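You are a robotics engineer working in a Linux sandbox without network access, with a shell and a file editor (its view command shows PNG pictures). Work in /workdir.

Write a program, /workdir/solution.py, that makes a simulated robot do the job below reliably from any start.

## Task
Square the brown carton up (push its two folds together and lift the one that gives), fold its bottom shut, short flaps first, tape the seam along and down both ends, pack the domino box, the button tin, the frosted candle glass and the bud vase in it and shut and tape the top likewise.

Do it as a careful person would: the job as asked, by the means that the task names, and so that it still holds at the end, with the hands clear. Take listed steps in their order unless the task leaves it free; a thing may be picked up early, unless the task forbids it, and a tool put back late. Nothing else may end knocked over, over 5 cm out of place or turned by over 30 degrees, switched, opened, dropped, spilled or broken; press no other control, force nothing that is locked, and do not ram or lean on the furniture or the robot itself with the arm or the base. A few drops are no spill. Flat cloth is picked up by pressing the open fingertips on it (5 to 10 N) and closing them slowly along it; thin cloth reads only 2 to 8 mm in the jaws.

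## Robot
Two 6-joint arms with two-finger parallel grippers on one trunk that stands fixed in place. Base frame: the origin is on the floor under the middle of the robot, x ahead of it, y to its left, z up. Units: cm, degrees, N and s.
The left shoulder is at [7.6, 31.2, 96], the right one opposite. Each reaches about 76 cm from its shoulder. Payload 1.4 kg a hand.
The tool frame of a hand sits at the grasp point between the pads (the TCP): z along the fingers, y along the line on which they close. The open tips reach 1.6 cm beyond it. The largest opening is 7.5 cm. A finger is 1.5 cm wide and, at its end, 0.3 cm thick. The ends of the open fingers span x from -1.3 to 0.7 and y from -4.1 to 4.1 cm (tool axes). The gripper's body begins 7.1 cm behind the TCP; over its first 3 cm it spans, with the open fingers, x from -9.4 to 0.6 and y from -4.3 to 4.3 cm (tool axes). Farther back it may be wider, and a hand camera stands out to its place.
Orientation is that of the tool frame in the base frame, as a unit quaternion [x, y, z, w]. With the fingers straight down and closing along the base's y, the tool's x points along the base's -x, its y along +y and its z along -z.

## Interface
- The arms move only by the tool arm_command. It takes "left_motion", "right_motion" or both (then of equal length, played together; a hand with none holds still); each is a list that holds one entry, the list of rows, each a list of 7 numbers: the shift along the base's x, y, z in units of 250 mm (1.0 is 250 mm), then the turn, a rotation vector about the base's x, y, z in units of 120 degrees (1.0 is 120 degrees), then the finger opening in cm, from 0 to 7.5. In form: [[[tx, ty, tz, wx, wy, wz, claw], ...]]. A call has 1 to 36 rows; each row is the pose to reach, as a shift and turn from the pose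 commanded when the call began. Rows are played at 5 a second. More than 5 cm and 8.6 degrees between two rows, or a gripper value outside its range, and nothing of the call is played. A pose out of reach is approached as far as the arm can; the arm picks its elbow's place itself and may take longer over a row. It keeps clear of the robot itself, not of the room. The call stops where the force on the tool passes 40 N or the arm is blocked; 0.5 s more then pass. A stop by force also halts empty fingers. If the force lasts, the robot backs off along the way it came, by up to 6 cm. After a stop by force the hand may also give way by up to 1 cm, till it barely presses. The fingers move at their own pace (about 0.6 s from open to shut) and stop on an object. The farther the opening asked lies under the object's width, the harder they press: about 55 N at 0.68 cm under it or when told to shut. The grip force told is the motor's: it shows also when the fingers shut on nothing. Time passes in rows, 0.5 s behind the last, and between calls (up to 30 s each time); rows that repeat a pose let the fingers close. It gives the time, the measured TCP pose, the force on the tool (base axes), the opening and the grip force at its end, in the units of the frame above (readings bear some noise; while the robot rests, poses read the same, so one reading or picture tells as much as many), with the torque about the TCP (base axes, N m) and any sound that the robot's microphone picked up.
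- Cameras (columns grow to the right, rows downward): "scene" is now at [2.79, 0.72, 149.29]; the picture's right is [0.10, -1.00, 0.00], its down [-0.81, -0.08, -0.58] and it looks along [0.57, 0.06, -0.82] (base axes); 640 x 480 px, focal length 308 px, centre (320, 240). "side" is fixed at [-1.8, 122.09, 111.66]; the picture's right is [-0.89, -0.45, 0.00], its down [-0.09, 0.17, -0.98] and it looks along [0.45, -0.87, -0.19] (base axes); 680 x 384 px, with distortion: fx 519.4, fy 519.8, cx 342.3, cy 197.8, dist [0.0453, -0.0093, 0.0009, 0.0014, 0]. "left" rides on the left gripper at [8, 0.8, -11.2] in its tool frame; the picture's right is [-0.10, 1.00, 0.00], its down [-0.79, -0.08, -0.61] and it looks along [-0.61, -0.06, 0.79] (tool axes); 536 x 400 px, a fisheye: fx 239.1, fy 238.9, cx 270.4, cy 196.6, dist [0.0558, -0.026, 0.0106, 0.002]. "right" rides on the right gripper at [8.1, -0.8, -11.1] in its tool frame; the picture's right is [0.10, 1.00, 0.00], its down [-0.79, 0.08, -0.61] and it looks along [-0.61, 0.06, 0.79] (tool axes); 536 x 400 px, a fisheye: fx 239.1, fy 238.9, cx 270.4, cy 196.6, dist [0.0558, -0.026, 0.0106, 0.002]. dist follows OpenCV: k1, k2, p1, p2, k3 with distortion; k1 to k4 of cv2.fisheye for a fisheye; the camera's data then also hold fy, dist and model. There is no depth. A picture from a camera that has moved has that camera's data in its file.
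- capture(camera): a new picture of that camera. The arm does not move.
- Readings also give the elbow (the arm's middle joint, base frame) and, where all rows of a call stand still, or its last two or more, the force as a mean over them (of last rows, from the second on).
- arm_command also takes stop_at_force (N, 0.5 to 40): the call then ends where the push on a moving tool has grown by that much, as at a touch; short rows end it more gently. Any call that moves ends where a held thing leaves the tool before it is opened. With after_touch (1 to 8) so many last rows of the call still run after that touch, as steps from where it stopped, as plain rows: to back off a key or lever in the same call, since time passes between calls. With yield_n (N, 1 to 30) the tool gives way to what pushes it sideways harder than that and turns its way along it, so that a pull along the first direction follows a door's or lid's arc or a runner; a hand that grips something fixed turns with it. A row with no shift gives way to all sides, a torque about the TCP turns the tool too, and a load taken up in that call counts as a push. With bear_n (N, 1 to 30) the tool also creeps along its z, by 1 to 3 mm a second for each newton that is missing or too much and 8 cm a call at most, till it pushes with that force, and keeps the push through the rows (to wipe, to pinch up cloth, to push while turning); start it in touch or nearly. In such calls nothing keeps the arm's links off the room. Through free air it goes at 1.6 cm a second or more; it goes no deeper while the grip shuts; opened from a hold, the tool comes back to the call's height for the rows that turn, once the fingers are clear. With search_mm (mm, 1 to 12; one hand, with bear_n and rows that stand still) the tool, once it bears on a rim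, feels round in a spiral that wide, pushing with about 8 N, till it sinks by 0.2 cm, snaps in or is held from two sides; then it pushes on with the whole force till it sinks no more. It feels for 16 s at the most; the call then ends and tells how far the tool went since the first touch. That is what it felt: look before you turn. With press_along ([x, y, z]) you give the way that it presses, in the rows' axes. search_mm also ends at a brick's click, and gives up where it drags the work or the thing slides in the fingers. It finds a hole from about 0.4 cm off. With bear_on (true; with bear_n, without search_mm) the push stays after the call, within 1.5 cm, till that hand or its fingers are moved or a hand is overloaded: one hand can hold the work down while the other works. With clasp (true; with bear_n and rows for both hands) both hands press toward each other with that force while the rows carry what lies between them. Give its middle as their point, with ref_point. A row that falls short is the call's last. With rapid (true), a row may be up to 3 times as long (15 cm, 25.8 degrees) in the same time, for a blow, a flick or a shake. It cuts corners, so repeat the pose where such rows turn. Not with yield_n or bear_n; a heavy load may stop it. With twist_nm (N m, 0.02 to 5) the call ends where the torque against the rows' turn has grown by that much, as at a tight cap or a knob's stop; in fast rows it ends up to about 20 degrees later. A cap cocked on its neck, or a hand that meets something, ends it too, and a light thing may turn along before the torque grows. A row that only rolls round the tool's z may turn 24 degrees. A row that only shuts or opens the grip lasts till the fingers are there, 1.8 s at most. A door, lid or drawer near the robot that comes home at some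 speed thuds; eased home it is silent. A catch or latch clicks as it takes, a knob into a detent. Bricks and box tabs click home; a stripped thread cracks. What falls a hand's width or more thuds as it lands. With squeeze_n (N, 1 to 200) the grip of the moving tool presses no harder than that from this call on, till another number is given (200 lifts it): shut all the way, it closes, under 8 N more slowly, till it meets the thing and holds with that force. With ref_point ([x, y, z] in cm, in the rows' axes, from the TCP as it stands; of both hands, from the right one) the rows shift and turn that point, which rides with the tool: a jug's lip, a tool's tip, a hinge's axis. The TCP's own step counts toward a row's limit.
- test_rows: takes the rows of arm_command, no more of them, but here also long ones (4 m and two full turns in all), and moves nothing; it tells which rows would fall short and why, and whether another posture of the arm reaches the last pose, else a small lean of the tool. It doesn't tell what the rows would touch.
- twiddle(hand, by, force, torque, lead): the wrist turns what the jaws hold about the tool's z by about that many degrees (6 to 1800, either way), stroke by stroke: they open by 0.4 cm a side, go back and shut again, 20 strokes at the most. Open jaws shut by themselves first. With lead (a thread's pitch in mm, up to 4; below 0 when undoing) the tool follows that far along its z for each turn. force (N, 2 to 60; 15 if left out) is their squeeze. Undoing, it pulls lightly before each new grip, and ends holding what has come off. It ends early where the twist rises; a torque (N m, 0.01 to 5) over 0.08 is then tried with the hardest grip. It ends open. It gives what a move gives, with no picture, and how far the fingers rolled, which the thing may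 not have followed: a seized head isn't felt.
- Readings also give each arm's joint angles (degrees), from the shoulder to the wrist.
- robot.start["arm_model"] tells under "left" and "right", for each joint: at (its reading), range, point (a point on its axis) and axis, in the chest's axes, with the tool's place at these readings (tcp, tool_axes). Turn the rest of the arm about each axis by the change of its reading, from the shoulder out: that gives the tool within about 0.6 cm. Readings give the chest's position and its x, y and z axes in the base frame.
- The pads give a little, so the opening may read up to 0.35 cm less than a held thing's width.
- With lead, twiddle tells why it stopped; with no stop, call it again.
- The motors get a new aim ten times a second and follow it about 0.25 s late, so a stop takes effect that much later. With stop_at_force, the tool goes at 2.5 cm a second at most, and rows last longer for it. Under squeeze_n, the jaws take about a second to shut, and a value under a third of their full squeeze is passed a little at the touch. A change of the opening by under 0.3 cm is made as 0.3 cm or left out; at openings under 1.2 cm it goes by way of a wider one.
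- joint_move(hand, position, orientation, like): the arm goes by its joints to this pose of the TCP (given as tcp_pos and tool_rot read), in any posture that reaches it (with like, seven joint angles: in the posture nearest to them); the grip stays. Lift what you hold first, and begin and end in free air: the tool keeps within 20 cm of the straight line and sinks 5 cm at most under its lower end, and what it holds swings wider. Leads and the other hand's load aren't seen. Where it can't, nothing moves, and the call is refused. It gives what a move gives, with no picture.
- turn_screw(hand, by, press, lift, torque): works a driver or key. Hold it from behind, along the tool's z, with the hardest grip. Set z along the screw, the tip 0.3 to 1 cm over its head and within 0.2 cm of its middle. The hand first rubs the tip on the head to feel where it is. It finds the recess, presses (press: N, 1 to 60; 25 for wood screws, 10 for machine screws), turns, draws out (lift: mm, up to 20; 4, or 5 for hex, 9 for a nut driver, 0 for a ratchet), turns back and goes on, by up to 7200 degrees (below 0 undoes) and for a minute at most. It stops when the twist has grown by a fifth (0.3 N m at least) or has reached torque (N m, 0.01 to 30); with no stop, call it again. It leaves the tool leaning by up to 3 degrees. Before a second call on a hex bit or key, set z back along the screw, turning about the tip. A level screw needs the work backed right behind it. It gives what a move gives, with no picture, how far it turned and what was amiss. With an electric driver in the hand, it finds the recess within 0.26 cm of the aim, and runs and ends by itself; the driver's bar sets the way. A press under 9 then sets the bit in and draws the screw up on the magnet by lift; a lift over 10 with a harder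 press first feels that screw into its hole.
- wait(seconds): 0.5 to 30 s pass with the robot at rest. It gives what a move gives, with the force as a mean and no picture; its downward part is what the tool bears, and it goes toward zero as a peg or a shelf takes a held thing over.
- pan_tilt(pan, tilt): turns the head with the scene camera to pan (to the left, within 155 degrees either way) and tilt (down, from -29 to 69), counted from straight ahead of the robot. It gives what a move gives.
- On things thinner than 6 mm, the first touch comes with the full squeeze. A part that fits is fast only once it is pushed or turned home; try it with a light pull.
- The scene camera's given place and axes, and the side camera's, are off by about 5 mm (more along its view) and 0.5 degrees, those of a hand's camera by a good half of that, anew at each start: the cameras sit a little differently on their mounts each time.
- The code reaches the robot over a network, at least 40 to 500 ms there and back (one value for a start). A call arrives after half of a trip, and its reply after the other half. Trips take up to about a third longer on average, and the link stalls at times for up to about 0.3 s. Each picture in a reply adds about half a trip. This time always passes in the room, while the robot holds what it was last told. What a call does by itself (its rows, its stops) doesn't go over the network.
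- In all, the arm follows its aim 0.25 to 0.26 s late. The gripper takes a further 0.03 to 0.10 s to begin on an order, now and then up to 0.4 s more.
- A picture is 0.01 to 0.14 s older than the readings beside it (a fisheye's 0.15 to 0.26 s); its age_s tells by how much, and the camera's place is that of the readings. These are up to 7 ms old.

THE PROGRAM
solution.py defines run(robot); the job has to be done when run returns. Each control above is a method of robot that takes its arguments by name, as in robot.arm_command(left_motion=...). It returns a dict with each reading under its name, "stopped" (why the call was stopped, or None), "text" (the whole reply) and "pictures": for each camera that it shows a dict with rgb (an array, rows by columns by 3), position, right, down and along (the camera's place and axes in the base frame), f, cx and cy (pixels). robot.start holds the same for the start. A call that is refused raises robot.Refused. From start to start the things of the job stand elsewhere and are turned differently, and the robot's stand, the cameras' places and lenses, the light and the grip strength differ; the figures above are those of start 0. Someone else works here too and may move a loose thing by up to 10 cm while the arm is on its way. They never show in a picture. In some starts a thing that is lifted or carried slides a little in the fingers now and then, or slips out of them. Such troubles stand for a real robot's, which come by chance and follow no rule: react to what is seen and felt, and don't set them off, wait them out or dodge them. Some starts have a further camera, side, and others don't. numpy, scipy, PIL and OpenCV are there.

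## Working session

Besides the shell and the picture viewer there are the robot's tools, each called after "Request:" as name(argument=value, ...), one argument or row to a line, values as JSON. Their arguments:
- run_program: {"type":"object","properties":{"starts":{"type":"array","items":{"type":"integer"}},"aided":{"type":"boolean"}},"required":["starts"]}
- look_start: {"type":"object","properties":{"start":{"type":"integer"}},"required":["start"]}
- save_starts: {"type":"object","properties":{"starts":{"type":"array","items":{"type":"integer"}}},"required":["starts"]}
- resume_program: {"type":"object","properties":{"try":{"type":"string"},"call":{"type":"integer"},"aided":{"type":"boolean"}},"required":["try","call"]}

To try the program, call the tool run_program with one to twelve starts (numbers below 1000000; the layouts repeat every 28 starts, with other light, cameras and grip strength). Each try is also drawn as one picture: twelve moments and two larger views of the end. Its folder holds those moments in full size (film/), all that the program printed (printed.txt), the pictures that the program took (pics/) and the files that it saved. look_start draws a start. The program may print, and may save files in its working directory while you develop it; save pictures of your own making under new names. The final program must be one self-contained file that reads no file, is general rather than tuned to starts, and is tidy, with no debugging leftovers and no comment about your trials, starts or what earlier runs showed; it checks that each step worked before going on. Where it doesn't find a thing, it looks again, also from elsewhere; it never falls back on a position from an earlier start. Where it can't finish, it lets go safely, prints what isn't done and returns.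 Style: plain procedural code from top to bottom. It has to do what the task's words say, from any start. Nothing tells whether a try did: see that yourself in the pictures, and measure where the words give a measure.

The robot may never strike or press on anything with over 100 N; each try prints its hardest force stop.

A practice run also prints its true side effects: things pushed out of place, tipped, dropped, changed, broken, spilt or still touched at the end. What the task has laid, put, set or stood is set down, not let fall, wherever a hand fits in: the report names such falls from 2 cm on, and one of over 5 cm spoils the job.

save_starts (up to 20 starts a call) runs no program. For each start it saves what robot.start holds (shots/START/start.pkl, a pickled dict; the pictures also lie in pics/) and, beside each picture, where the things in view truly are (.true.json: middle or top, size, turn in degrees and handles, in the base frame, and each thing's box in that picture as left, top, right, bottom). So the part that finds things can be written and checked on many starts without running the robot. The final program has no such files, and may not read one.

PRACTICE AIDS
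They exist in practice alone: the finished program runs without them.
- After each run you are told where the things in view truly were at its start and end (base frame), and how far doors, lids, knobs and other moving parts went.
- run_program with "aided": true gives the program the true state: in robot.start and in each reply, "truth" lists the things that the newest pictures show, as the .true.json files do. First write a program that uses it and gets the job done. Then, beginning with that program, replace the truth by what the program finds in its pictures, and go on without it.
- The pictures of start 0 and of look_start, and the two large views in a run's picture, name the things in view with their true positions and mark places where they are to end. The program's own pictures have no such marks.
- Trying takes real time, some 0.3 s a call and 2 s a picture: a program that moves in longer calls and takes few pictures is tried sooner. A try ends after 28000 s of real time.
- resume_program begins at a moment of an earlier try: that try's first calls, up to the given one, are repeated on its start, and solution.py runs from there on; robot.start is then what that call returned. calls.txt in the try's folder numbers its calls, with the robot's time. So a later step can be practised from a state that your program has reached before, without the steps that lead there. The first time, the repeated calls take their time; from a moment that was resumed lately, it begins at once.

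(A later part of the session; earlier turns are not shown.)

```bash
cd /workdir && for r in runs/127_*; do echo $r; grep -h -E '^calibrate' $r/log.txt | cut -c1-420; grep -h -E 'Trouble|GAVE' $r/log.txt | cut -c1-110| sort | uniq -c; grep MARK $r/log.txt | tail -1; done
```

```text
runs/127_start20
calibrate 952 [0.5 1.8] [ 0.  -0.1 -1.  -3.   1.9 -1.7 -1.4  0.2  0.2  0.2  0.1  0.2  0.1 -0.2 -0.2] [-0.1  0.2 -0.1 -5.5 -0.9 -0.  -1.6 -0.   0.3  0.1 -0.1  0.4  0.2 -0.1 -0.1] [-0.  -0.  -0.   0.   0.   0.   0.  -0.   0.   0.1 -0.2 -0.   0.4  0.1 -0.1]
      1 Trouble: the button tin was missed
      1 Trouble: the frosted candle glass is not where it was
MARK 24 move_gun gun home 649 t=1239
runs/127_start21
calibrate 877 [0.6 2. ] [ 0.3 -0.1  0.1  4.   4.   4.1  1.1 -0.1 -0.5  0.   0.2  0.3  0.1 -0.  -0.1] [ 0.4  0.1 -0.1 -0.7  0.3 -0.6 -0.6  0.1  0.  -0.   0.  -0.1  0.   0.1  0.1] [ 0.   0.   0.  -0.  -0.   0.   0.  -0.   0.   0.   0.2  0.1 -0.3  0.   0. ]
      1 Trouble: the frosted candle glass is not where it was
MARK 16 move_gun gun home 697 t=1419
runs/127_start25
calibrate 1023 [0.6 2. ] [ 0.3  0.  -0.6 -0.3 -0.3  0.7 -0.4  0.1  0.   0.2  0.1 -0.1  0.1 -0.  -0.1] [ 0.2  0.3  0.3  1.   1.4 -4.4  0.5 -0.2  0.2 -0.  -0.2  0.1  0.1  0.1 -0. ] [ 0.   0.  -0.   0.   0.   0.  -0.  -0.   0.  -0.1 -0.1 -0.   0.2 -0.   0. ]
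      6 Trouble: not found: bud vase
MARK 10 move_gun gun home 254 t=374
runs/127_start29
calibrate 795 [0.6 1.8] [ 0.  -0.1 -0.1  0.8  0.5  2.  -0.5  0.4 -0.1  0.1  0.3  0.2  0.  -0.  -0.1] [ 0.3  0.3 -0.1 -0.5  0.5 -1.  -0.7 -0.1  0.2  0.1  0.3  0.2 -0.   0.1  0.1] [-0.  -0.  -0.   0.  -0.  -0.  -0.   0.  -0.   0.1 -0.1  0.   0.1  0.2 -0. ]
      1 Trouble: stopped in row 1 (right hand): the held thing left the tool; the commanded pose is now the measured o
      1 Trouble: stopped in row 7 (right hand): the held thing left the tool; the commanded pose is now the measured o
      1 Trouble: the frosted candle glass is not where it was
      1 Trouble: the roller has left the seam
MARK 24 move_gun gun home 746 t=1490
runs/127_start33
calibrate 977 [0.6 2.2] [-0.2 -0.3  0.2  1.3 -0.3 -0.5  0.   0.  -0.3 -0.1  0.1 -0.4  0.  -0.3 -0.2] [-0.3 -0.3 -0.  -2.8 -1.8 -4.5 -1.8 -0.3  0.   0.1 -0.1 -0.7 -0.   0.3  0.2] [-0.  -0.   0.   0.   0.  -0.  -0.  -0.   0.  -0.1 -0.   0.  -0.  -0.2  0. ]
MARK 24 move_gun gun home 632 t=1072
runs/127_start34
calibrate 1018 [0.7 2. ] [ 0.   0.  -0.1 -1.5 -1.8 -3.  -0.2  0.2  0.3  0.2 -0.1 -0.1  0.  -0.1 -0.1] [ 0.5 -0.2 -0.1  1.8  3.7  0.3  0.4  0.2  0.1 -0.2  0.1 -0.2 -0.2  0.   0.1] [ 0.  -0.  -0.   0.  -0.  -0.  -0.  -0.  -0.   0.2 -0.1 -0.1  0.2  0.3  0. ]
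      1 Trouble: the bud vase was missed
MARK 24 move_gun gun home 638 t=1245
runs/127_start38
calibrate 960 [0.5 2. ] [ 0.   0.4 -0.6 -0.1 -1.5  2.   0.4  0.3  0.1  0.4  0.2  0.4  0.   0.  -0.1] [ 0.3 -0.2 -0.2 -3.5  2.   0.1 -1.4 -0.4  0.3 -0.3 -0.2 -0.1  0.2 -0.   0. ] [ 0.  -0.   0.   0.   0.  -0.   0.   0.   0.  -0.  -0.1  0.   0.1 -0.   0.1]
MARK 9 move_gun gun home 196 t=385
runs/127_start39
calibrate 1019 [0.6 1.9] [ 0.5 -0.2 -0.4  1.6  3.7 -1.2  0.  -0.4 -0.1  0.1  0.2  0.   0.  -0.1 -0.1] [-0.1  0.   0.1 -5.  -1.8  0.5 -1.9 -0.4  0.3  0.1 -0.3  0.2  0.  -0.  -0. ] [ 0.  -0.   0.   0.  -0.  -0.  -0.  -0.   0.  -0.3 -0.2 -0.   0.4 -0.5  0. ]
MARK 24 move_gun gun home 633 t=1093
runs/127_start43
calibrate 960 [0.6 2. ] [-0.1 -0.3 -0.3 -1.6  1.1  1.3 -0.7  0.1 -0.3  0.1 -0.2  0.   0.3  0.  -0. ] [-0.2 -0.  -0.3 -3.6 -1.9 -4.9 -1.  -0.2  0.1 -0.1 -0.   0.1  0.1  0.  -0. ] [-0.   0.   0.   0.   0.   0.   0.   0.  -0.  -0.  -0.1  0.   0.  -0.  -0. ]
      1 Trouble: the frosted candle glass is not where it was
MARK 24 move_gun gun home 636 t=1304
runs/127_start47
calibrate 1037 [0.6 2.2] [-0.2  0.2 -0.3 -2.4 -0.7  1.6 -0.9  0.6  0.4  0.1 -0.3  0.3  0.2  0.  -0. ] [ 0.3  0.2  0.4  4.6  1.  -1.1  2.3  0.  -0.1  0.2 -0.   0.2 -0.1  0.2  0.1] [-0.   0.   0.  -0.   0.   0.   0.   0.   0.   0.3 -0.  -0.1  0.1  0.5  0. ]
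      2 Trouble: a pose was out of reach
      2 Trouble: stopped in row 2 (right hand): the arm was blocked; the commanded pose is now the measured one
      1 Trouble: stopped in row 3 (right hand): the arm was blocked; the commanded pose is now the measured one
      1 Trouble: the bud vase is not where it was
MARK 24 move_gun gun home 602 t=1073
runs/127_start49
calibrate 869 [0.6 2.1] [ 0.3 -0.2  0.4  3.9  4.2  3.7  1.4  0.2 -0.4 -0.   0.1  0.1  0.1 -0.  -0.1] [ 0.2  0.  -0.2 -0.7  0.2 -0.7 -0.4  0.5 -0.   0.1  0.3 -0.   0.  -0.  -0.1] [-0.  -0.   0.   0.   0.  -0.   0.   0.   0.   0.3  0.1 -0.  -0.1  0.3 -0.2]
      1 Trouble: stopped in row 2 (right hand): the held thing left the tool; the commanded pose is now the measured o
      1 Trouble: the bud vase is not where it was
      1 Trouble: the button tin is not where it was
      1 Trouble: the frosted candle glass is not where it was
      8 Trouble: there is no way to take hold of the bud vase
MARK 20 move_gun gun home 500 t=834
runs/127_start54
calibrate 860 [0.6 1.8] [-0.5 -0.1  0.1  4.1 -1.2 -0.3  1.2  0.3 -0.7  0.1  0.3  0.1 -0.  -0.1 -0.1] [-0.3  0.1  0.   1.  -0.6  0.8 -0.1 -0.1 -0.2 -0.1 -0.1 -0.1  0.   0.1  0.1] [ 0.   0.  -0.   0.   0.  -0.  -0.   0.  -0.   0.1  0.2  0.  -0.3  0.1  0. ]
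      1 Trouble: stopped in row 5 (left hand): the held thing left the tool; the commanded pose is now the measured on
      2 Trouble: the frosted candle glass is not where it was
MARK 24 move_gun gun home 723 t=1271
```

```bash
cd /workdir && grep -v '^#' runs/127_start21/log.txt | awk '/MARK 15/{f=1} f' | grep -v -E '^ +wall' | cut -c1-170 | head -150
```

```text
MARK 15 seal  290 t=564
    see 5863/1.00 (1) [47.2 -3.9 86.6] turn 78.8 shear -2.0 flaps [48.0, 48.0, 86.0, 89.0] ERR [-0.2  0.2  0. ] 0.7 max 0.6
    look box [-0.3, 1.0] 0; tin [-0.2, 1.4] 6; vase [0.2, 0.1]; glass [-0.0, 0.3]; tall [-0.4, 0.9] -1; short [-0.6, 1.0] -0; gun [-0.2, 0.2] 2
hand sees tape gun 6.9 [0. 0. 0.] 0.0 [-0.  0.  0.]
hand sees tape gun 6.9 [-0.1  0.1  0. ] 0.0 [-0.   0.1 -0. ]
width tape gun 21.7
    red tape gun c=[37.5, -46.7, 76.9] y=7.0 t=0
MARK 15 seal  306 t=590
    see 5868/1.00 (1) [47.2 -3.9 86.6] turn 78.8 shear -2.0 flaps [48.0, 48.0, 86.0, 89.0] ERR [-0.2  0.2  0. ] 0.7 max 0.6
    look box [-0.3, 1.0] 0; tin [-0.2, 1.4] 6; vase [0.2, 0.1]; glass [-0.0, 0.3]; tall [-0.4, 0.9] 0; short [-0.6, 1.0] -0; gun [-0.2, 0.2] 1
hand sees tape gun 6.7 [ 0.3 -0.2  0. ] -0.8 [ 0.2 -0.3 -0. ]
hand sees tape gun 6.4 [ 0.1 -0.3  0. ] -0.8 [ 0.2 -0.3  0. ]
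width tape gun 21.7
    red tape gun c=[36.3, -43.8, 76.9] y=31.0 t=0
    see 5875/1.00 (1) [47.2 -3.9 86.6] turn 78.8 shear -2.0 flaps [48.0, 48.0, 86.0, 89.0] ERR [-0.1  0.2 -0. ] -0.5 max 0.3
press -0.1 5.0 -0.3
held 7.1 [46.9 -3.4 77.3 -2.  90.  90.  90.  90. ] [-0.2  0.4 -1.5]
MARK aim 324 t=632
roller [ 1.1 -1.2] 5.3
ROLL [-15.   8.  78.   0.   0.] -> [  0.3 -15.4   9.3] trim [-0.1  0.   0. ] [' [ 0.3  1.2 -0.8]']
ROLL [-14.5   0.4  84.    0.    0. ] -> [  0.4 -15.4   1.9] trim [-0.3  0.   0. ] [' [ 0.3  1.2 -0.8]']
ROLL [-14.5  -0.8  84.    0.    0. ] -> [ -0.1 -14.8   0. ] trim [-0.2  0.  -0.5] [' [ 0.3  1.2 -0.8]']
ROLL [-12.6  -0.8  84.    7.    0. ] -> [ -0.1 -12.4  -0.6] trim [-0.2  0.  -0.5] [' [ 0.3  1.2 -0.8]']
ROLL [-12.6   0.4  84.    7.    0. ] -> [ -0.3 -12.3  -0.3] trim [-0.1  0.  -0.5] [' [ 0.3  1.2 -0.8]']
ROLL [-12.6   1.6  84.    7.    0. ] -> [ -0.3 -12.3   1.3] trim [ 0.1  0.  -0.5] ['rip [ 0.3  1.2 -0.8]']
ROLL [-12.6   2.8  84.    7.    0. ] -> [ -0.3 -12.2   2.6] trim [ 0.2  0.  -0.5] [' [ 0.3  1.2 -0.8]']
ROLL [-12.6   3.5  84.    7.    0. ] -> [ -0.4 -12.2   2.8] trim [ 0.3  0.  -0.5] [' [ 0.3  1.2 -0.8]']
ROLL [-12.6   4.2  84.    7.    0. ] -> [ -0.3 -12.2   3.2] trim [ 0.5  0.  -0.5] [' [ 0.3  1.2 -0.8]']
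ROLL [-12.6   4.9  84.    7.    0. ] -> [ -0.3 -12.3   3.7] trim [ 0.6  0.  -0.5] ['rip [ 0.3  1.2 -0.8]']
ROLL [-12.6   4.2  83.    1.5   0. ] -> [  0.2 -13.3   4.7] trim [ 0.5  0.  -0.5] [' [ 0.3  1.2 -0.8]']
ROLL [-12.6   5.   83.    1.5   0. ] -> [  0.5 -12.3   5.4] trim [ 0.3  0.  -0.5] [' [ 0.2  0.2 -0.8]']
ROLL [-12.6   5.8  83.    1.5   0. ] -> [  0.2 -11.9   5.9] trim [ 0.2  0.  -0.5] [' [ 0.2  0.2 -0.8]']
ROLL [-9.6  6.9 80.   0.   0.5] -> [  0.6 -10.    6.9] trim [-0.   0.2 -0.5] [' [ 0.2  0.2 -0.8]']
ROLL [-10.2   6.7  77.    0.    4. ] -> [  0.2 -10.1   6.6] trim [-0.1  0.1 -0.5] [' [ 0.2  0.2 -0.8]']
ROLL [-10.    6.7  75.    0.    8. ] -> [-0.2 -9.6  6.4] trim [-0.  -0.1 -0.5] ['rip [ 0.2  0.2 -0.8]']
ROLL [-7.5  6.7 73.   0.   9. ] -> [-0.2 -8.2  6.4] trim [ 0.1  0.3 -0.5] ['rip [ 0.2  0.2 -0.8]']
ROLL [-3.   6.7 72.   0.   9. ] -> [-0.2 -3.1  6.4] trim [ 0.2  0.3 -0.5] ['rip [ 0.2  0.2 -0.8]']
MARK half 343 t=663
ROLL [ 3.   6.7 55.   0.   9. ] -> [-0.   3.4  6.4] trim [ 0.2  0.1 -0.5] ['rip, rip [ 0.2  0.2 -0.6]']
ROLL [ 7.   6.7 46.   0.   9. ] -> [-0.1  7.   6.4] trim [ 0.2  0.1 -0.5] ['rip [ 0.   0.3 -0.6]']
ROLL [10.2  6.7 41.   0.   8. ] -> [ 0.  10.   6.6] trim [ 0.2  0.2 -0.5] ['rip [-0.1  0.4 -0.6]']
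ROLL [11.   6.7 40.   0.   3. ] -> [ 0.4 11.2  6.8] trim [ 0.   0.2 -0.5] [' [ 0.   0.3 -0.6]']
ROLL [14.2  6.9 38.   0.   0. ] -> [ 0.9 14.4  8.1] trim [-0.3  0.1 -0.5] [' [ 0.   0.3 -1.2]']
ROLL [14.2  3.8 38.   0.   0. ] -> [ 0.3 14.   4.9] trim [-0.5  0.3 -1.2] [' [ 0.   0.3 -1.2]']
ROLL [13.4  3.4 38.   0.   0. ] -> [ 0.2 13.3  3.9] trim [-0.6  0.3 -1.4] [' [ 0.   0.3 -1.2]']
ROLL [12.6  3.3 38.  -3.   0. ] -> [ 0.4 12.4  4.3] trim [-0.7  0.3 -2. ] ['rip [ 0.   0.3 -1.2]']
ROLL [12.6  3.3 38.  -7.   0. ] -> [ 0.3 12.1  4.1] trim [-0.8  0.3 -2.5] [' [ 0.   0.3 -1.2]']
ROLL [12.6  1.5 41.  -7.   0. ] -> [ 0.4 12.1  1.9] trim [-1.   0.3 -2.5] ['rip [ 0.   0.3 -1.2]']
ROLL [12.6  0.2 41.  -7.   0. ] -> [ 0.3 12.1  0.5] trim [-1.1  0.3 -2.5] ['rip [ 0.   0.3 -1.2]']
ROLL [12.6  0.3 46.  -6.   0. ] -> [ 0.2 12.   0.4] trim [-1.2  0.3 -2.5] [' [ 0.   0.3 -1.2]']
ROLL [12.6  0.3 51.  -4.5  0. ] -> [ 0.3 12.1  0.4] trim [-1.3  0.3 -2.5] ['snap [ 0.   0.3 -1.2]']
MARK 15 seal  372 t=739
    see 5550/1.00 5580/0.97 (2) [47.1 -3.4 86.6] turn 77.9 shear -2.0 flaps [66.0, 51.0, 84.0, 89.0] ERR [-0.4  0.1  0.7] -0.4 max 2.5
    look box [-0.3, 1.0] 0; tin [-0.2, 1.4] 6; vase [0.2, 0.1]; glass [-0.0, 0.3]; tall [-0.4, 0.9] -2; short [-0.6, 1.0] -0; gun [-0.1, 0.2] 1
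hand sees tape gun 6.7 [ 0.3 -0.2  0. ] -0.8 [ 0.2 -0.3 -0. ]
hand sees tape gun 6.5 [ 0.2 -0.2  0. ] -1.5 [ 0.1 -0.2  0. ]
width tape gun 21.7
    red tape gun c=[37.9, -44.4, 76.9] y=31.0 t=0
    see 5616/0.97 (1) [47.2 -3.4 86.6] turn 77.9 shear -2.0 flaps [66.0, 52.0, 82.0, 89.0] ERR [-0.2  0.   0.8] 1.2 max 2.4
press 0.6 5.0 -0.3
held 7.5 [46.9 -3.5 76.8 -2.  90.  49.5 90.  90. ] [-0.2 -0.1 -1.1]
MARK aim 390 t=781
roller [ 0.  -1.5] 9.0
ROLL [-15.   8.  78.   0.   0.] -> [  0.3 -15.6   9.4] trim [-0.1  0.   0. ] [' [ 0.4  1.5 -0.5]']
ROLL [-14.5   0.4  84.    0.    0. ] -> [  0.  -15.2   1.2] trim [-0.1  0.   0. ] [' [ 0.4  1.5 -0.5]']
ROLL [-14.5  -0.8  84.    0.    0. ] -> [  0.1 -14.8  -0.2] trim [-0.2  0.  -0.3] [' [ 0.4  1.5 -0.5]']
ROLL [-12.6  -0.8  84.    7.    0. ] -> [ -0.1 -12.7  -0.5] trim [-0.2  0.  -0.3] ['rip [ 0.4  1.5 -0.5]']
ROLL [-12.6   0.4  84.    7.    0. ] -> [ -0.2 -12.5   0.3] trim [-0.1  0.  -0.3] [' [ 0.4  1.5 -0.5]']
ROLL [-12.6   1.6  84.    7.    0. ] -> [ -0.2 -12.5   1.8] trim [ 0.   0.  -0.3] ['rip [ 0.4  1.5 -0.5]']
ROLL [-12.6   2.3  84.    7.    0. ] -> [ -0.3 -12.5   2.5] trim [ 0.1  0.  -0.3] [' [ 0.4  1.5 -0.5]']
ROLL [-12.6   3.   84.    7.    0. ] -> [ -0.3 -12.5   2.9] trim [ 0.2  0.  -0.3] ['rip [ 0.4  1.5 -0.5]']
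ROLL [-12.6   3.7  84.    7.    0. ] -> [ -0.3 -12.5   3. ] trim [ 0.3  0.  -0.3] [' [ 0.4  1.5 -0.5]']
ROLL [-12.6   4.4  84.    7.    0. ] -> [ -0.2 -12.6   3.7] trim [ 0.4  0.  -0.3] ['rip [ 0.4  1.5 -0.5]']
ROLL [-12.6   4.2  83.    1.5   0. ] -> [  0.2 -13.6   4.9] trim [ 0.4  0.  -0.3] [' [ 0.4  1.5 -0.5]']
ROLL [-12.6   5.   83.    1.5   0. ] -> [  0.5 -12.4   5.5] trim [ 0.2  0.  -0.3] [' [ 0.3  0.5 -0.5]']
ROLL [-12.6   5.8  83.    1.5   0. ] -> [  0.1 -11.8   6.1] trim [ 0.1  0.  -0.3] [' [ 0.3  0.5 -0.5]']
ROLL [-9.6  6.9 80.   0.   0.5] -> [ 0.3 -9.9  7.2] trim [ 0.   0.1 -0.3] [' [ 0.3  0.5 -0.5]']
ROLL [-10.2   6.7  77.    0.    4. ] -> [-0.2 -9.7  6.2] trim [ 0.1 -0.2 -0.3] ['rip [ 0.3  0.5 -0.5]']
ROLL [-10.    6.7  75.    0.    8. ] -> [-0.5 -9.3  6.1] trim [ 0.3 -0.6 -0.3] [' [ 0.3  0.5 -0.5]']
ROLL [-7.5  6.7 73.   0.   9. ] -> [-0.3 -8.2  6. ] trim [ 0.4 -0.2 -0.3] ['rip [ 0.3  0.5 -0.5]']
ROLL [-3.   6.7 72.   0.   9. ] -> [-0.1 -3.   6.1] trim [ 0.5 -0.2 -0.3] ['rip [ 0.3  0.5 -0.5]']
MARK half 409 t=812
ROLL [ 3.   6.7 55.   0.   9. ] -> [0.2 2.8 6.4] trim [ 0.4 -0.1 -0.3] ['rip, rip [-0.1  0.6 -0.3]']
ROLL [ 7.   6.7 46.   0.   9. ] -> [0.1 6.7 6.5] trim [ 0.3  0.1 -0.3] ['rip [-0.1  0.6 -0.3]']
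ROLL [10.2  6.7 41.   0.   8. ] -> [ 0.1 10.   6.7] trim [ 0.3  0.2 -0.3] ['rip [-0.1  0.6 -0.3]']
ROLL [11.   6.7 40.   0.   3. ] -> [ 0.4 11.4  6.5] trim [ 0.1  0.2 -0.3] [' [-0.   0.5 -0.3]']
ROLL [14.2  6.9 38.   0.   0. ] -> [ 1.1 14.3  8.5] trim [-0.3  0.2 -0.3] [' [-0.   0.5 -0.9]']
ROLL [14.2  3.8 38.   0.   0. ] -> [ 0.4 14.   5.2] trim [-0.5  0.3 -1.2] [' [-0.   0.5 -0.9]']
ROLL [13.4  3.4 38.   0.   0. ] -> [ 0.3 13.4  4. ] trim [-0.6  0.3 -1.6] [' [-0.   0.5 -0.9]']
ROLL [12.6  3.3 38.  -3.   0. ] -> [ 0.1 12.   4.3] trim [-0.7  0.3 -2.1] ['rip [-0.   0.5 -0.9]']
ROLL [12.6  3.3 38.  -7.   0. ] -> [ 0.1 11.8  4.1] trim [-0.7  0.3 -2.5] [' [-0.   0.5 -0.9]']
ROLL [12.6  1.5 41.  -7.   0. ] -> [ 0.3 11.7  2.1] trim [-0.8  0.3 -2.5] ['rip [-0.   0.5 -0.9]']
ROLL [12.6  0.2 41.  -7.   0. ] -> [ 0.2 11.8  0.8] trim [-0.9  0.3 -2.5] ['rip [-0.   0.5 -0.9]']
ROLL [12.6  0.2 41.  -7.   0. ] -> [ 0.2 11.7  0.8] trim [-1.   0.3 -2.5] [' [-0.   0.5 -0.9]']
ROLL [12.6  0.2 41.  -7.   0. ] -> [ 0.2 11.7  0.8] trim [-1.   0.3 -2.5] [' [-0.   0.5 -0.9]']
ROLL [12.6  0.3 46.  -6.   0. ] -> [ 0.1 11.7  0.7] trim [-1.1  0.3 -2.5] [' [-0.   0.5 -0.9]']
ROLL [12.6  0.3 51.  -4.5  0. ] -> [ 0.2 11.7  0.5] trim [-1.2  0.3 -2.5] ['snap [-0.   0.5 -0.9]']
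MARK 15 seal  440 t=890
    see 5539/1.00 5599/0.97 (2) [47.2 -3.1 86.6] turn 77.1 shear -2.0 flaps [66.0, 52.0, 82.0, 89.0] ERR [-0.4  0.1  0.9] -1.7 max 2.4
    look box [-0.3, 1.0] 0; tin [-0.2, 1.4] 6; vase [0.2, 0.1]; glass [-0.0, 0.3]; tall [-0.4, 0.9] -1; short [-0.6, 1.0] -0; gun [-0.2, 0.2] 2
hand sees tape gun 6.7 [-0.2  0.   0. ] 0.0 [-0.1  0.1  0. ]
hand sees tape gun 6.6 [-0.2  0.   0. ] 0.0 [-0.1  0.1 -0. ]
width tape gun 21.7
    red tape gun c=[38.6, -45.0, 76.9] y=31.0 t=0
MARK 15 seal  456 t=914
    see 5611/0.97 (1) [47.2 -3.2 86.6] turn 77.1 shear -2.0 flaps [66.0, 52.0, 82.0, 89.0] ERR [-0.4  0.   0.9] -1.7 max 2.4
    look box [-0.3, 1.0] 0; tin [-0.2, 1.4] 6; vase [0.2, 0.1]; glass [-0.0, 0.3]; tall [-0.4, 0.9] 0; short [-0.6, 1.0] -0; gun [-0.2, 0.2] 0
hand sees tape gun 6.6 [ 0.2 -0.2  0. ] -0.8 [ 0.1 -0.2 -0. ]
hand sees tape gun 6.4 [ 0.1 -0.2  0. ] -0.8 [ 0.1 -0.2  0. ]
width tape gun 21.7
    red tape gun c=[36.5, -43.7, 76.9] y=30.0 t=0
    see 5593/0.97 (1) [47.2 -3.2 86.6] turn 76.9 shear -2.0 flaps [66.0, 52.0, 82.0, 89.0] ERR [-0.4 -0.   0.7] 0.6 max 2.4
press 0.5 5.0 -0.3
held 7.4 [47.2 -3.2 76.  -2.  90.  48.  90.  90. ] [ 0.  -0.1 -0.9]
MARK aim 474 t=956
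roller [ 0.1 -1.3] 8.8
ROLL [-15.   8.  78.   0.   0.] -> [  0.2 -15.7   9.3] trim [-0.1  0.   0. ] [' [0.3 1.2 0.9]']
ROLL [-14.5   0.4  84.    0.    0. ] -> [  0.3 -15.2   1.6] trim [-0.2  0.   0. ] [' [0.3 1.2 0.9]']
ROLL [-14.5  -0.8  84.    0.    0. ] -> [  0.3 -15.1   0.7] trim [-0.3  0.  -0.9] [' [0.3 1.2 0.9]']
ROLL [-12.6  -0.8  84.    7.    0. ] -> [ -0.1 -12.4  -1.3] trim [-0.2  0.  -0.9] ['rip [0.3 1.2 0.9]']
ROLL [-12.6   0.4  84.    7.    0. ] -> [ -0.3 -12.4  -0.3] trim [-0.1  0.  -0.9] [' [0.3 1.2 0.9]']
ROLL [-12.6   1.6  84.    7.    0. ] -> [ -0.2 -12.4   1.6] trim [-0.   0.  -0.9] ['rip [0.3 1.2 0.9]']
ROLL [-12.6   2.3  84.    7.    0. ] -> [ -0.3 -12.3   1.5] trim [ 0.1  0.  -0.9] [' [0.3 1.2 0.9]']
ROLL [-12.6   3.   84.    7.    0. ] -> [ -0.2 -12.3   2.3] trim [ 0.2  0.  -0.9] [' [0.3 1.2 0.9]']
ROLL [-12.6   3.7  84.    7.    0. ] -> [ -0.4 -12.3   2.4] trim [ 0.3  0.  -0.9] [' [0.3 1.2 0.9]']
ROLL [-12.6   4.4  84.    7.    0. ] -> [ -0.3 -12.4   2.7] trim [ 0.4  0.  -0.9] [' [0.3 1.2 0.9]']
ROLL [-12.6   5.1  84.    7.    0. ] -> [ -0.3 -12.4   2.8] trim [ 0.5  0.  -0.9] [' [0.3 1.2 0.9]']
ROLL [-12.6   5.8  84.    7.    0. ] -> [ -0.1 -12.4   4.3] trim [ 0.6  0.  -0.9] ['rip [0.3 1.2 0.9]']
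ROLL [-12.6   4.8  83.    1.5   0. ] -> [  0.3 -13.4   4.7] trim [ 0.5  0.  -0.9] [' [0.3 1.2 0.9]']
ROLL [-12.6   5.6  83.    1.5   0. ] -> [  0.4 -12.5   4.8] trim [ 0.3  0.  -0.9] [' [0.2 0.2 0.9]']
ROLL [-12.6   6.4  83.    1.5   0. ] -> [  0.2 -12.2   5.6] trim [ 0.2  0.  -0.9] [' [0.2 0.2 0.9]']
ROLL [-12.6   7.2  83.    1.5   0. ] -> [  0.2 -11.5   6.3] trim [ 0.1  0.  -0.9] [' [0.2 0.2 0.9]']
ROLL [-9.6  6.9 80.   0.   0.5] -> [  0.5 -10.1   6.6] trim [-0.   0.3 -0.9] [' [0.2 0.2 0.9]']
ROLL [-10.2   6.7  77.    0.    4. ] -> [  0.1 -10.2   6.4] trim [-0.1  0.2 -0.9] [' [0.2 0.2 0.9]']
ROLL [-10.    6.7  75.    0.    8. ] -> [-0.1 -9.8  6.2] trim [-0.1  0.1 -0.9] ['rip [0.2 0.2 0.9]']
ROLL [-7.5  6.7 73.   0.   9. ] -> [-0.1 -8.2  6.2] trim [-0.   0.6 -0.9] ['rip [0.2 0.2 0.9]']
ROLL [-3.   6.7 72.   0.   9. ] -> [-0.1 -3.1  6.2] trim [ 0.   0.6 -0.9] ['rip [0.2 0.2 0.9]']
MARK half 496 t=990
ROLL [ 3.   6.7 55.   0.   9. ] -> [-0.2  3.   6.4] trim [ 0.1  0.6 -0.9] ['rip, rip [-0.1  0.3  1.1]']
ROLL [ 7.   6.7 46.   0.   9. ] -> [-0.1  6.8  6.5] trim [ 0.1  0.7 -0.9] ['rip [-0.2  0.4  1.1]']
ROLL [10.2  6.7 41.   0.   8. ] -> [-0.1 10.2  6.5] trim [ 0.2  0.7 -0.9] ['rip [-0.2  0.4  1.1]']
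ROLL [11.   6.7 40.   0.   3. ] -> [ 0.4 11.9  6.5] trim [ 0.   0.7 -0.9] [' [-0.1  0.4  1.1]']
ROLL [14.2  6.9 38.   0.   0. ] -> [ 0.9 14.8  7.8] trim [-0.3  0.3 -0.9] [' [-0.1  0.3  0.5]']
ROLL [14.2  3.8 38.   0.   0. ] -> [ 0.5 14.3  4.5] trim [-0.5  0.2 -1.3] [' [-0.1  0.3  0.5]']
ROLL [13.4  3.4 38.   0.   0. ] -> [ 0.4 13.3  3.9] trim [-0.6  0.3 -1.7] [' [-0.1  0.3  0.5]']
ROLL [12.6  3.3 38.  -3.   0. ] -> [ 0.3 12.5  3.8] trim [-0.8  0.3 -2. ] ['rip [-0.1  0.3  0.5]']
ROLL [12.6  3.3 38.  -7.   0. ] -> [ 0.2 12.3  3.9] trim [-0.9  0.3 -2.3] [' [-0.1  0.3  0.5]']
ROLL [12.6  1.5 41.  -7.   0. ] -> [ 0.4 12.2  2.1] trim [-1.   0.3 -2.5] [' [-0.1  0.3  0.5]']
ROLL [12.6  0.2 41.  -7.   0. ] -> [ 0.2 12.2  0.1] trim [-1.1  0.3 -2.4] ['rip [-0.1  0.3  0.5]']
ROLL [12.6  0.3 46.  -6.   0. ] -> [ 0.1 12.1 -0. ] trim [-1.1  0.3 -2.4] [' [-0.1  0.3  0.5]']
```

```bash
cd /workdir && for r in runs/127_*; do echo $r; grep -h -E '^tape|^roller|^press|^held' $r/log.txt | cut -c1-110 | grep -E '^tape'; done; ls dev; cat roll.py
```

```text
runs/127_start20
tape 9999999888899888888889998898999999999999999888778
tape 9999999899888899888999999999999999999999999999989
runs/127_start21
runs/127_start25
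runs/127_start29
tape 9999999998888888888888888888888888888888889555567
tape 9999998889988888888888888888888888888888888888889
tape 9988888898888888888888888888888888999998999999999
runs/127_start33
tape 9988888988888888888888888998899888889988999999889
tape 9989889988988899999988999899999999999999999999999
runs/127_start34
tape 9988888888888889888888888888999998999989999999988
tape 9988888888888888888888888889899999999999999999999
runs/127_start38
runs/127_start39
tape 9988998888888889888999888888889888899999999999988
tape 9999999999899999999999999999999999999999999999999
runs/127_start43
tape 9988988888999999999999998888889888999999999999989
tape 9999999998888999999999989999999999999999999999999
runs/127_start47
tape 9998988889998889889989999999999999999999999888878
tape 9998998999999999999999999888899889999999999988889
runs/127_start49
tape 9988888888778888888888888878887778888888888888888
runs/127_start54
tape 9888888888888888888888889955555555555555555558999
tape 9988777888887788888888888888888888888888888998879
tape 9888888898888888888888988898988888999999999999999
cal.py
cam.py
coll.py
e1.py
e10.py
e11.py
e12.py
e13.py
e14.py
e15.py
e16.py
e2.py
e3.py
e4.py
e5.py
e6.py
e7.py
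e8.py
e9.py
ends.py
ff.py
gun0.py
hooks.py
hooks_old.py
kin.py
main.py
map1.py
map2.py
map3.py
mot.py
q1.py
q2.py
sq.py
st1.py
st2.py
st3.py
st4.py
x1.py
"""roll.py RUN n0 n1: read and true roller place in the box frame"""
import sys; from ev import *
def true_roller(T,Rread):
    t=T['red tape gun']; c=vec(*t['centre']); h=vec(*t['handles'][0])-c
    B=Rread@WORKING[1].T
    def res(v):
        Q=turned(v)@B
        return np.r_[(Q@vec(-9.43,-1.72,0)-h)/0.1,(Q[2,2]-cos(t['tilt']))*57.3/0.5,wrap(bearing(Q[:,2])-90-t['yaw'],90)/50,v/30]
    v=optimize.least_squares(res,np.zeros(3)).x; Q=turned(v)@B
    return c+Q@ROLLER,Q,v
if __name__=='__main__':
  run,a,b=sys.argv[1],int(sys.argv[2]),int(sys.argv[3])
  L={}
  for l in open(rdir(run)+'/log.txt'):
    m=re.match(r'#(\d+) ',l)
    if m: n=int(m.group(1))
    if l.startswith('ROLL'): L[n]=l
  seen=set()
  for e in rec(run):
    n=e['n']
    if a<=n<=b and n in L and n not in seen:
        seen.add(n); T=e['truth']; restore(e)
        f,k=vec(*T['brown carton']['centre']),vec(*T['brown carton back wall']['centre']); m=(f+k)/2
        A=rot(Z,CARTON['turn']+wrap(bearing(k-f)-CARTON['turn'],180))
        r,Q,v=true_roller(T,rpose(e['r'],'right')[1])
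        l=L[n]; print(n,re.sub(r'\s+',' ',l[5:l.index('trim')]),'TRUE',(A.T@(r-m)).round(1),'w',(A.T@Q[:,2]*57.3).round(0)[1:],'tilt %.0f'%np.degrees(np.arcsin(-Q[2,0])),l[l.rindex('] ')+2:].strip(),'' if 'red tape gun' in e['fresh'] else 'STALE')
```

```bash
cd /workdir && cat t26.py; grep -n -E 'capture' runs/127_start21/log.txt | sed -n '1,200p' | awk -F: '{print $2}' | tr '\n' ' ' | cut -c1-1500; echo; grep -v '^#' runs/127_start21/log.txt | awk '/MARK 15/{f=1} f' | grep -E '^ +wall|MARK' | head -30; ./py roll.py 127_start21 324 372
```

```text
from ev import *
import sys
run=sys.argv[1]; want=list(map(int,sys.argv[2:])); ims=[]
for n,f,e in caps(run):
    if n in want:
        a=gam(bgr(load(f)['rgb']),0.7)[110:300,230:450]; ims.append(cv2.resize(a,None,fx=2.3,fy=2.3,interpolation=cv2.INTER_CUBIC))
mont(ims,'v/a.png',3,labels=list(map(str,want)))
#3 capture scene #4 capture scene #5 capture scene #8 capture left #11 capture left #14 capture left #17 capture left #20 capture left #23 capture left #26 capture left #29 capture left #33 capture right #36 capture right #39 capture right #42 capture right #45 capture right #48 capture right #51 capture right #54 capture right #56 capture scene #57 capture scene #58 capture scene #60 capture right #62 capture right #73 capture scene #74 capture scene #75 capture scene #77 capture left #79 capture left #92 capture scene #93 capture scene #95 capture left #97 capture left #110 capture scene #111 capture scene #113 capture right #115 capture right #128 capture scene #129 capture scene #131 capture right #134 capture scene #135 capture scene #137 capture right #139 capture right #152 capture scene #153 capture scene #154 capture scene #166 capture scene #167 capture scene #168 capture scene #169 capture scene #170 capture scene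 #171 capture scene #172 capture scene #173 capture scene #174 capture scene #184 capture scene #222 capture scene #223 capture scene #238 capture scene #247 capture scene #248 capture scene #256 capture scene #273 capture scene #290 capture scene #291 capture scene #292 capture scene #294 capture right #296 capture right #307 capture scene #308 capture scene #310 capture right #312 capture right #317 capture scene #324 capture scene #373 capture scene #374 capture scene #376 capture right #378 capture right #383 capture scene #390 capture scene #441 captu

MARK 15 seal  290 t=564
MARK 15 seal  306 t=590
     wall 88.3 bot 90 90 90 90 [47.4 -3.9 86.6] 76.1
MARK aim 324 t=632
MARK half 343 t=663
     wall 88.3 bot 90 90 90 - [47.4 -3.9 86.6] 76.1
     wall 88.3 bot 90 90 90 - [47.4 -3.9 86.6] 76.1
     wall 88.3 bot 90 90 90 - [47.2 -3.9 86.6] 76.1
     wall 88.3 bot 90 90 90 - [47.3 -3.9 86.6] 75.7
MARK 15 seal  372 t=739
     wall 88.3 bot 90 90 90 - [47.4 -3.9 86.6] 75.7
MARK aim 390 t=781
MARK half 409 t=812
     wall 88.4 bot 90 90 90 - [47.4 -4.  86.6] 75.7
     wall 88.4 bot 90 90 90 - [47.4 -4.  86.6] 75.7
     wall 88.4 bot 90 90 90 - [47.4 -3.9 86.6] 75.7
     wall 88.4 bot 90 90 90 - [47.5 -3.6 86.6] 75.2
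MARK 15 seal  440 t=890
MARK 15 seal  456 t=914
     wall 88.4 bot 90 90 90 - [47.6 -3.5 86.6] 75.0
MARK aim 474 t=956
MARK half 496 t=990
     wall 88.4 bot 90 90 90 - [47.6 -3.6 86.6] 75.0
     wall 88.4 bot 90 90 90 - [47.6 -3.7 86.6] 74.9
     wall 88.4 bot 90 90 90 - [47.6 -3.6 86.6] 74.9
     wall 88.4 bot 90 90 90 - [47.6 -3.4 86.6] 74.9
MARK 15 seal  525 t=1066
     wall 88.4 bot 90 90 90 - [47.8 -3.4 86.6] 74.5
MARK aim 543 t=1108
MARK half 564 t=1142
325 [-15. 8. 78. 0. 0.] -> [ 0.3 -15.4 9.3]  TRUE [  1.5 -14.2   9.1] w [-2. -6.] tilt 73 [' [ 0.3  1.2 -0.8]'] 
326 [-14.5 0.4 84. 0. 0. ] -> [ 0.4 -15.4 1.9]  TRUE [  1.7 -13.9   2. ] w [-1. -6.] tilt 81 [' [ 0.3  1.2 -0.8]'] 
327 [-14.5 -0.8 84. 0. 0. ] -> [ -0.1 -14.8 0. ]  TRUE [  1.1 -13.5   0.1] w [-2. -5.] tilt 83 [' [ 0.3  1.2 -0.8]'] 
328 [-12.6 -0.8 84. 7. 0. ] -> [ -0.1 -12.4 -0.6]  TRUE [  1.  -12.6  -0.5] w [ 0. -6.] tilt 82 [' [ 0.3  1.2 -0.8]'] 
329 [-12.6 0.4 84. 7. 0. ] -> [ -0.3 -12.3 -0.3]  TRUE [  0.9 -12.6  -0.2] w [ 0. -6.] tilt 82 [' [ 0.3  1.2 -0.8]'] 
330 [-12.6 1.6 84. 7. 0. ] -> [ -0.3 -12.3 1.3]  TRUE [  0.9 -12.5   1.4] w [ 1. -6.] tilt 82 ['rip [ 0.3  1.2 -0.8]'] 
331 [-12.6 2.8 84. 7. 0. ] -> [ -0.3 -12.2 2.6]  TRUE [  0.9 -12.6   2.9] w [ 0. -6.] tilt 82 [' [ 0.3  1.2 -0.8]'] 
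332 [-12.6 3.5 84. 7. 0. ] -> [ -0.4 -12.2 2.8]  TRUE [  0.6 -12.6   2.7] w [-1. -5.] tilt 83 [' [ 0.3  1.2 -0.8]'] 
333 [-12.6 4.2 84. 7. 0. ] -> [ -0.3 -12.2 3.2]  TRUE [  0.7 -12.6   3.2] w [ 0. -5.] tilt 82 [' [ 0.3  1.2 -0.8]'] 
334 [-12.6 4.9 84. 7. 0. ] -> [ -0.3 -12.3 3.7]  TRUE [  0.8 -12.5   3.8] w [-0. -5.] tilt 82 ['rip [ 0.3  1.2 -0.8]'] 
335 [-12.6 4.2 83. 1.5 0. ] -> [ 0.2 -13.3 4.7]  TRUE [  1.2 -12.5   4.7] w [-0. -5.] tilt 82 [' [ 0.3  1.2 -0.8]'] 
336 [-12.6 5. 83. 1.5 0. ] -> [ 0.5 -12.3 5.4]  TRUE [  1.8 -12.3   5.3] w [ 0. -6.] tilt 81 [' [ 0.2  0.2 -0.8]'] 
337 [-12.6 5.8 83. 1.5 0. ] -> [ 0.2 -11.9 5.9]  TRUE [  1.2 -12.    5.8] w [-4. -5.] tilt 80 [' [ 0.2  0.2 -0.8]'] 
338 [-9.6 6.9 80. 0. 0.5] -> [ 0.6 -10. 6.9]  TRUE [ 1.8 -9.9  6.9] w [-1. -6.] tilt 77 [' [ 0.2  0.2 -0.8]'] 
339 [-10.2 6.7 77. 0. 4. ] -> [ 0.2 -10.1 6.6]  TRUE [ 1.5 -9.9  6.6] w [-2. -6.] tilt 76 [' [ 0.2  0.2 -0.8]'] 
340 [-10. 6.7 75. 0. 8. ] -> [-0.2 -9.6 6.4]  TRUE [ 0.9 -9.6  6.6] w [-4. -5.] tilt 74 ['rip [ 0.2  0.2 -0.8]'] 
341 [-7.5 6.7 73. 0. 9. ] -> [-0.2 -8.2 6.4]  TRUE [ 0.8 -8.2  6.6] w [-2. -5.] tilt 71 ['rip [ 0.2  0.2 -0.8]'] 
343 [-3. 6.7 72. 0. 9. ] -> [-0.2 -3.1 6.4]  TRUE [ 0.9 -3.2  6.6] w [-3. -5.] tilt 70 ['rip [ 0.2  0.2 -0.8]'] 
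347 [ 3. 6.7 55. 0. 9. ] -> [-0. 3.4 6.4]  TRUE [1.1 3.2 6.5] w [-3. -5.] tilt 54 ['rip, rip [ 0.2  0.2 -0.6]'] 
348 [ 7. 6.7 46. 0. 9. ] -> [-0.1 7. 6.4]  TRUE [0.9 6.9 6.5] w [-4. -4.] tilt 45 ['rip [ 0.   0.3 -0.6]'] 
349 [10.2 6.7 41. 0. 8. ] -> [ 0. 10. 6.6]  TRUE [1.1 9.8 6.6] w [-5. -4.] tilt 40 ['rip [-0.1  0.4 -0.6]'] 
351 [11. 6.7 40. 0. 3. ] -> [ 0.4 11.2 6.8]  TRUE [ 1.4 11.3  6.5] w [-5. -4.] tilt 40 [' [ 0.   0.3 -0.6]'] 
352 [14.2 6.9 38. 0. 0. ] -> [ 0.9 14.4 8.1]  TRUE [ 1.3 14.3  7.9] w [-6. -5.] tilt 36 [' [ 0.   0.3 -1.2]'] 
353 [14.2 3.8 38. 0. 0. ] -> [ 0.3 14. 4.9]  TRUE [ 0.8 14.1  4.6] w [-5. -5.] tilt 36 [' [ 0.   0.3 -1.2]'] 
354 [13.4 3.4 38. 0. 0. ] -> [ 0.2 13.3 3.9]  TRUE [ 0.7 13.4  3.5] w [-5. -5.] tilt 36 [' [ 0.   0.3 -1.2]'] 
355 [12.6 3.3 38. -3. 0. ] -> [ 0.4 12.4 4.3]  TRUE [ 0.8 12.6  3.9] w [-6. -5.] tilt 35 ['rip [ 0.   0.3 -1.2]'] 
356 [12.6 3.3 38. -7. 0. ] -> [ 0.3 12.1 4.1]  TRUE [ 0.9 12.6  3.8] w [-6. -6.] tilt 35 [' [ 0.   0.3 -1.2]'] 
357 [12.6 1.5 41. -7. 0. ] -> [ 0.4 12.1 1.9]  TRUE [ 1.  12.7  1.4] w [-7. -6.] tilt 38 ['rip [ 0.   0.3 -1.2]'] 
358 [12.6 0.2 41. -7. 0. ] -> [ 0.3 12.1 0.5]  TRUE [ 0.9 12.7 -0. ] w [-7. -6.] tilt 38 ['rip [ 0.   0.3 -1.2]'] 
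359 [12.6 0.3 46. -6. 0. ] -> [ 0.2 12. 0.4]  TRUE [ 0.8 12.8 -0.3] w [-6. -7.] tilt 44 [' [ 0.   0.3 -1.2]'] 
360 [12.6 0.3 51. -4.5 0. ] -> [ 0.3 12.1 0.4]  TRUE [ 0.8 12.9 -0.3] w [-6. -7.] tilt 48 ['snap [ 0.   0.3 -1.2]'] 
```

```bash
cd /workdir && ./py t26.py 127_start21 317 324 373 390 441 526
```

```text
(no output)
```

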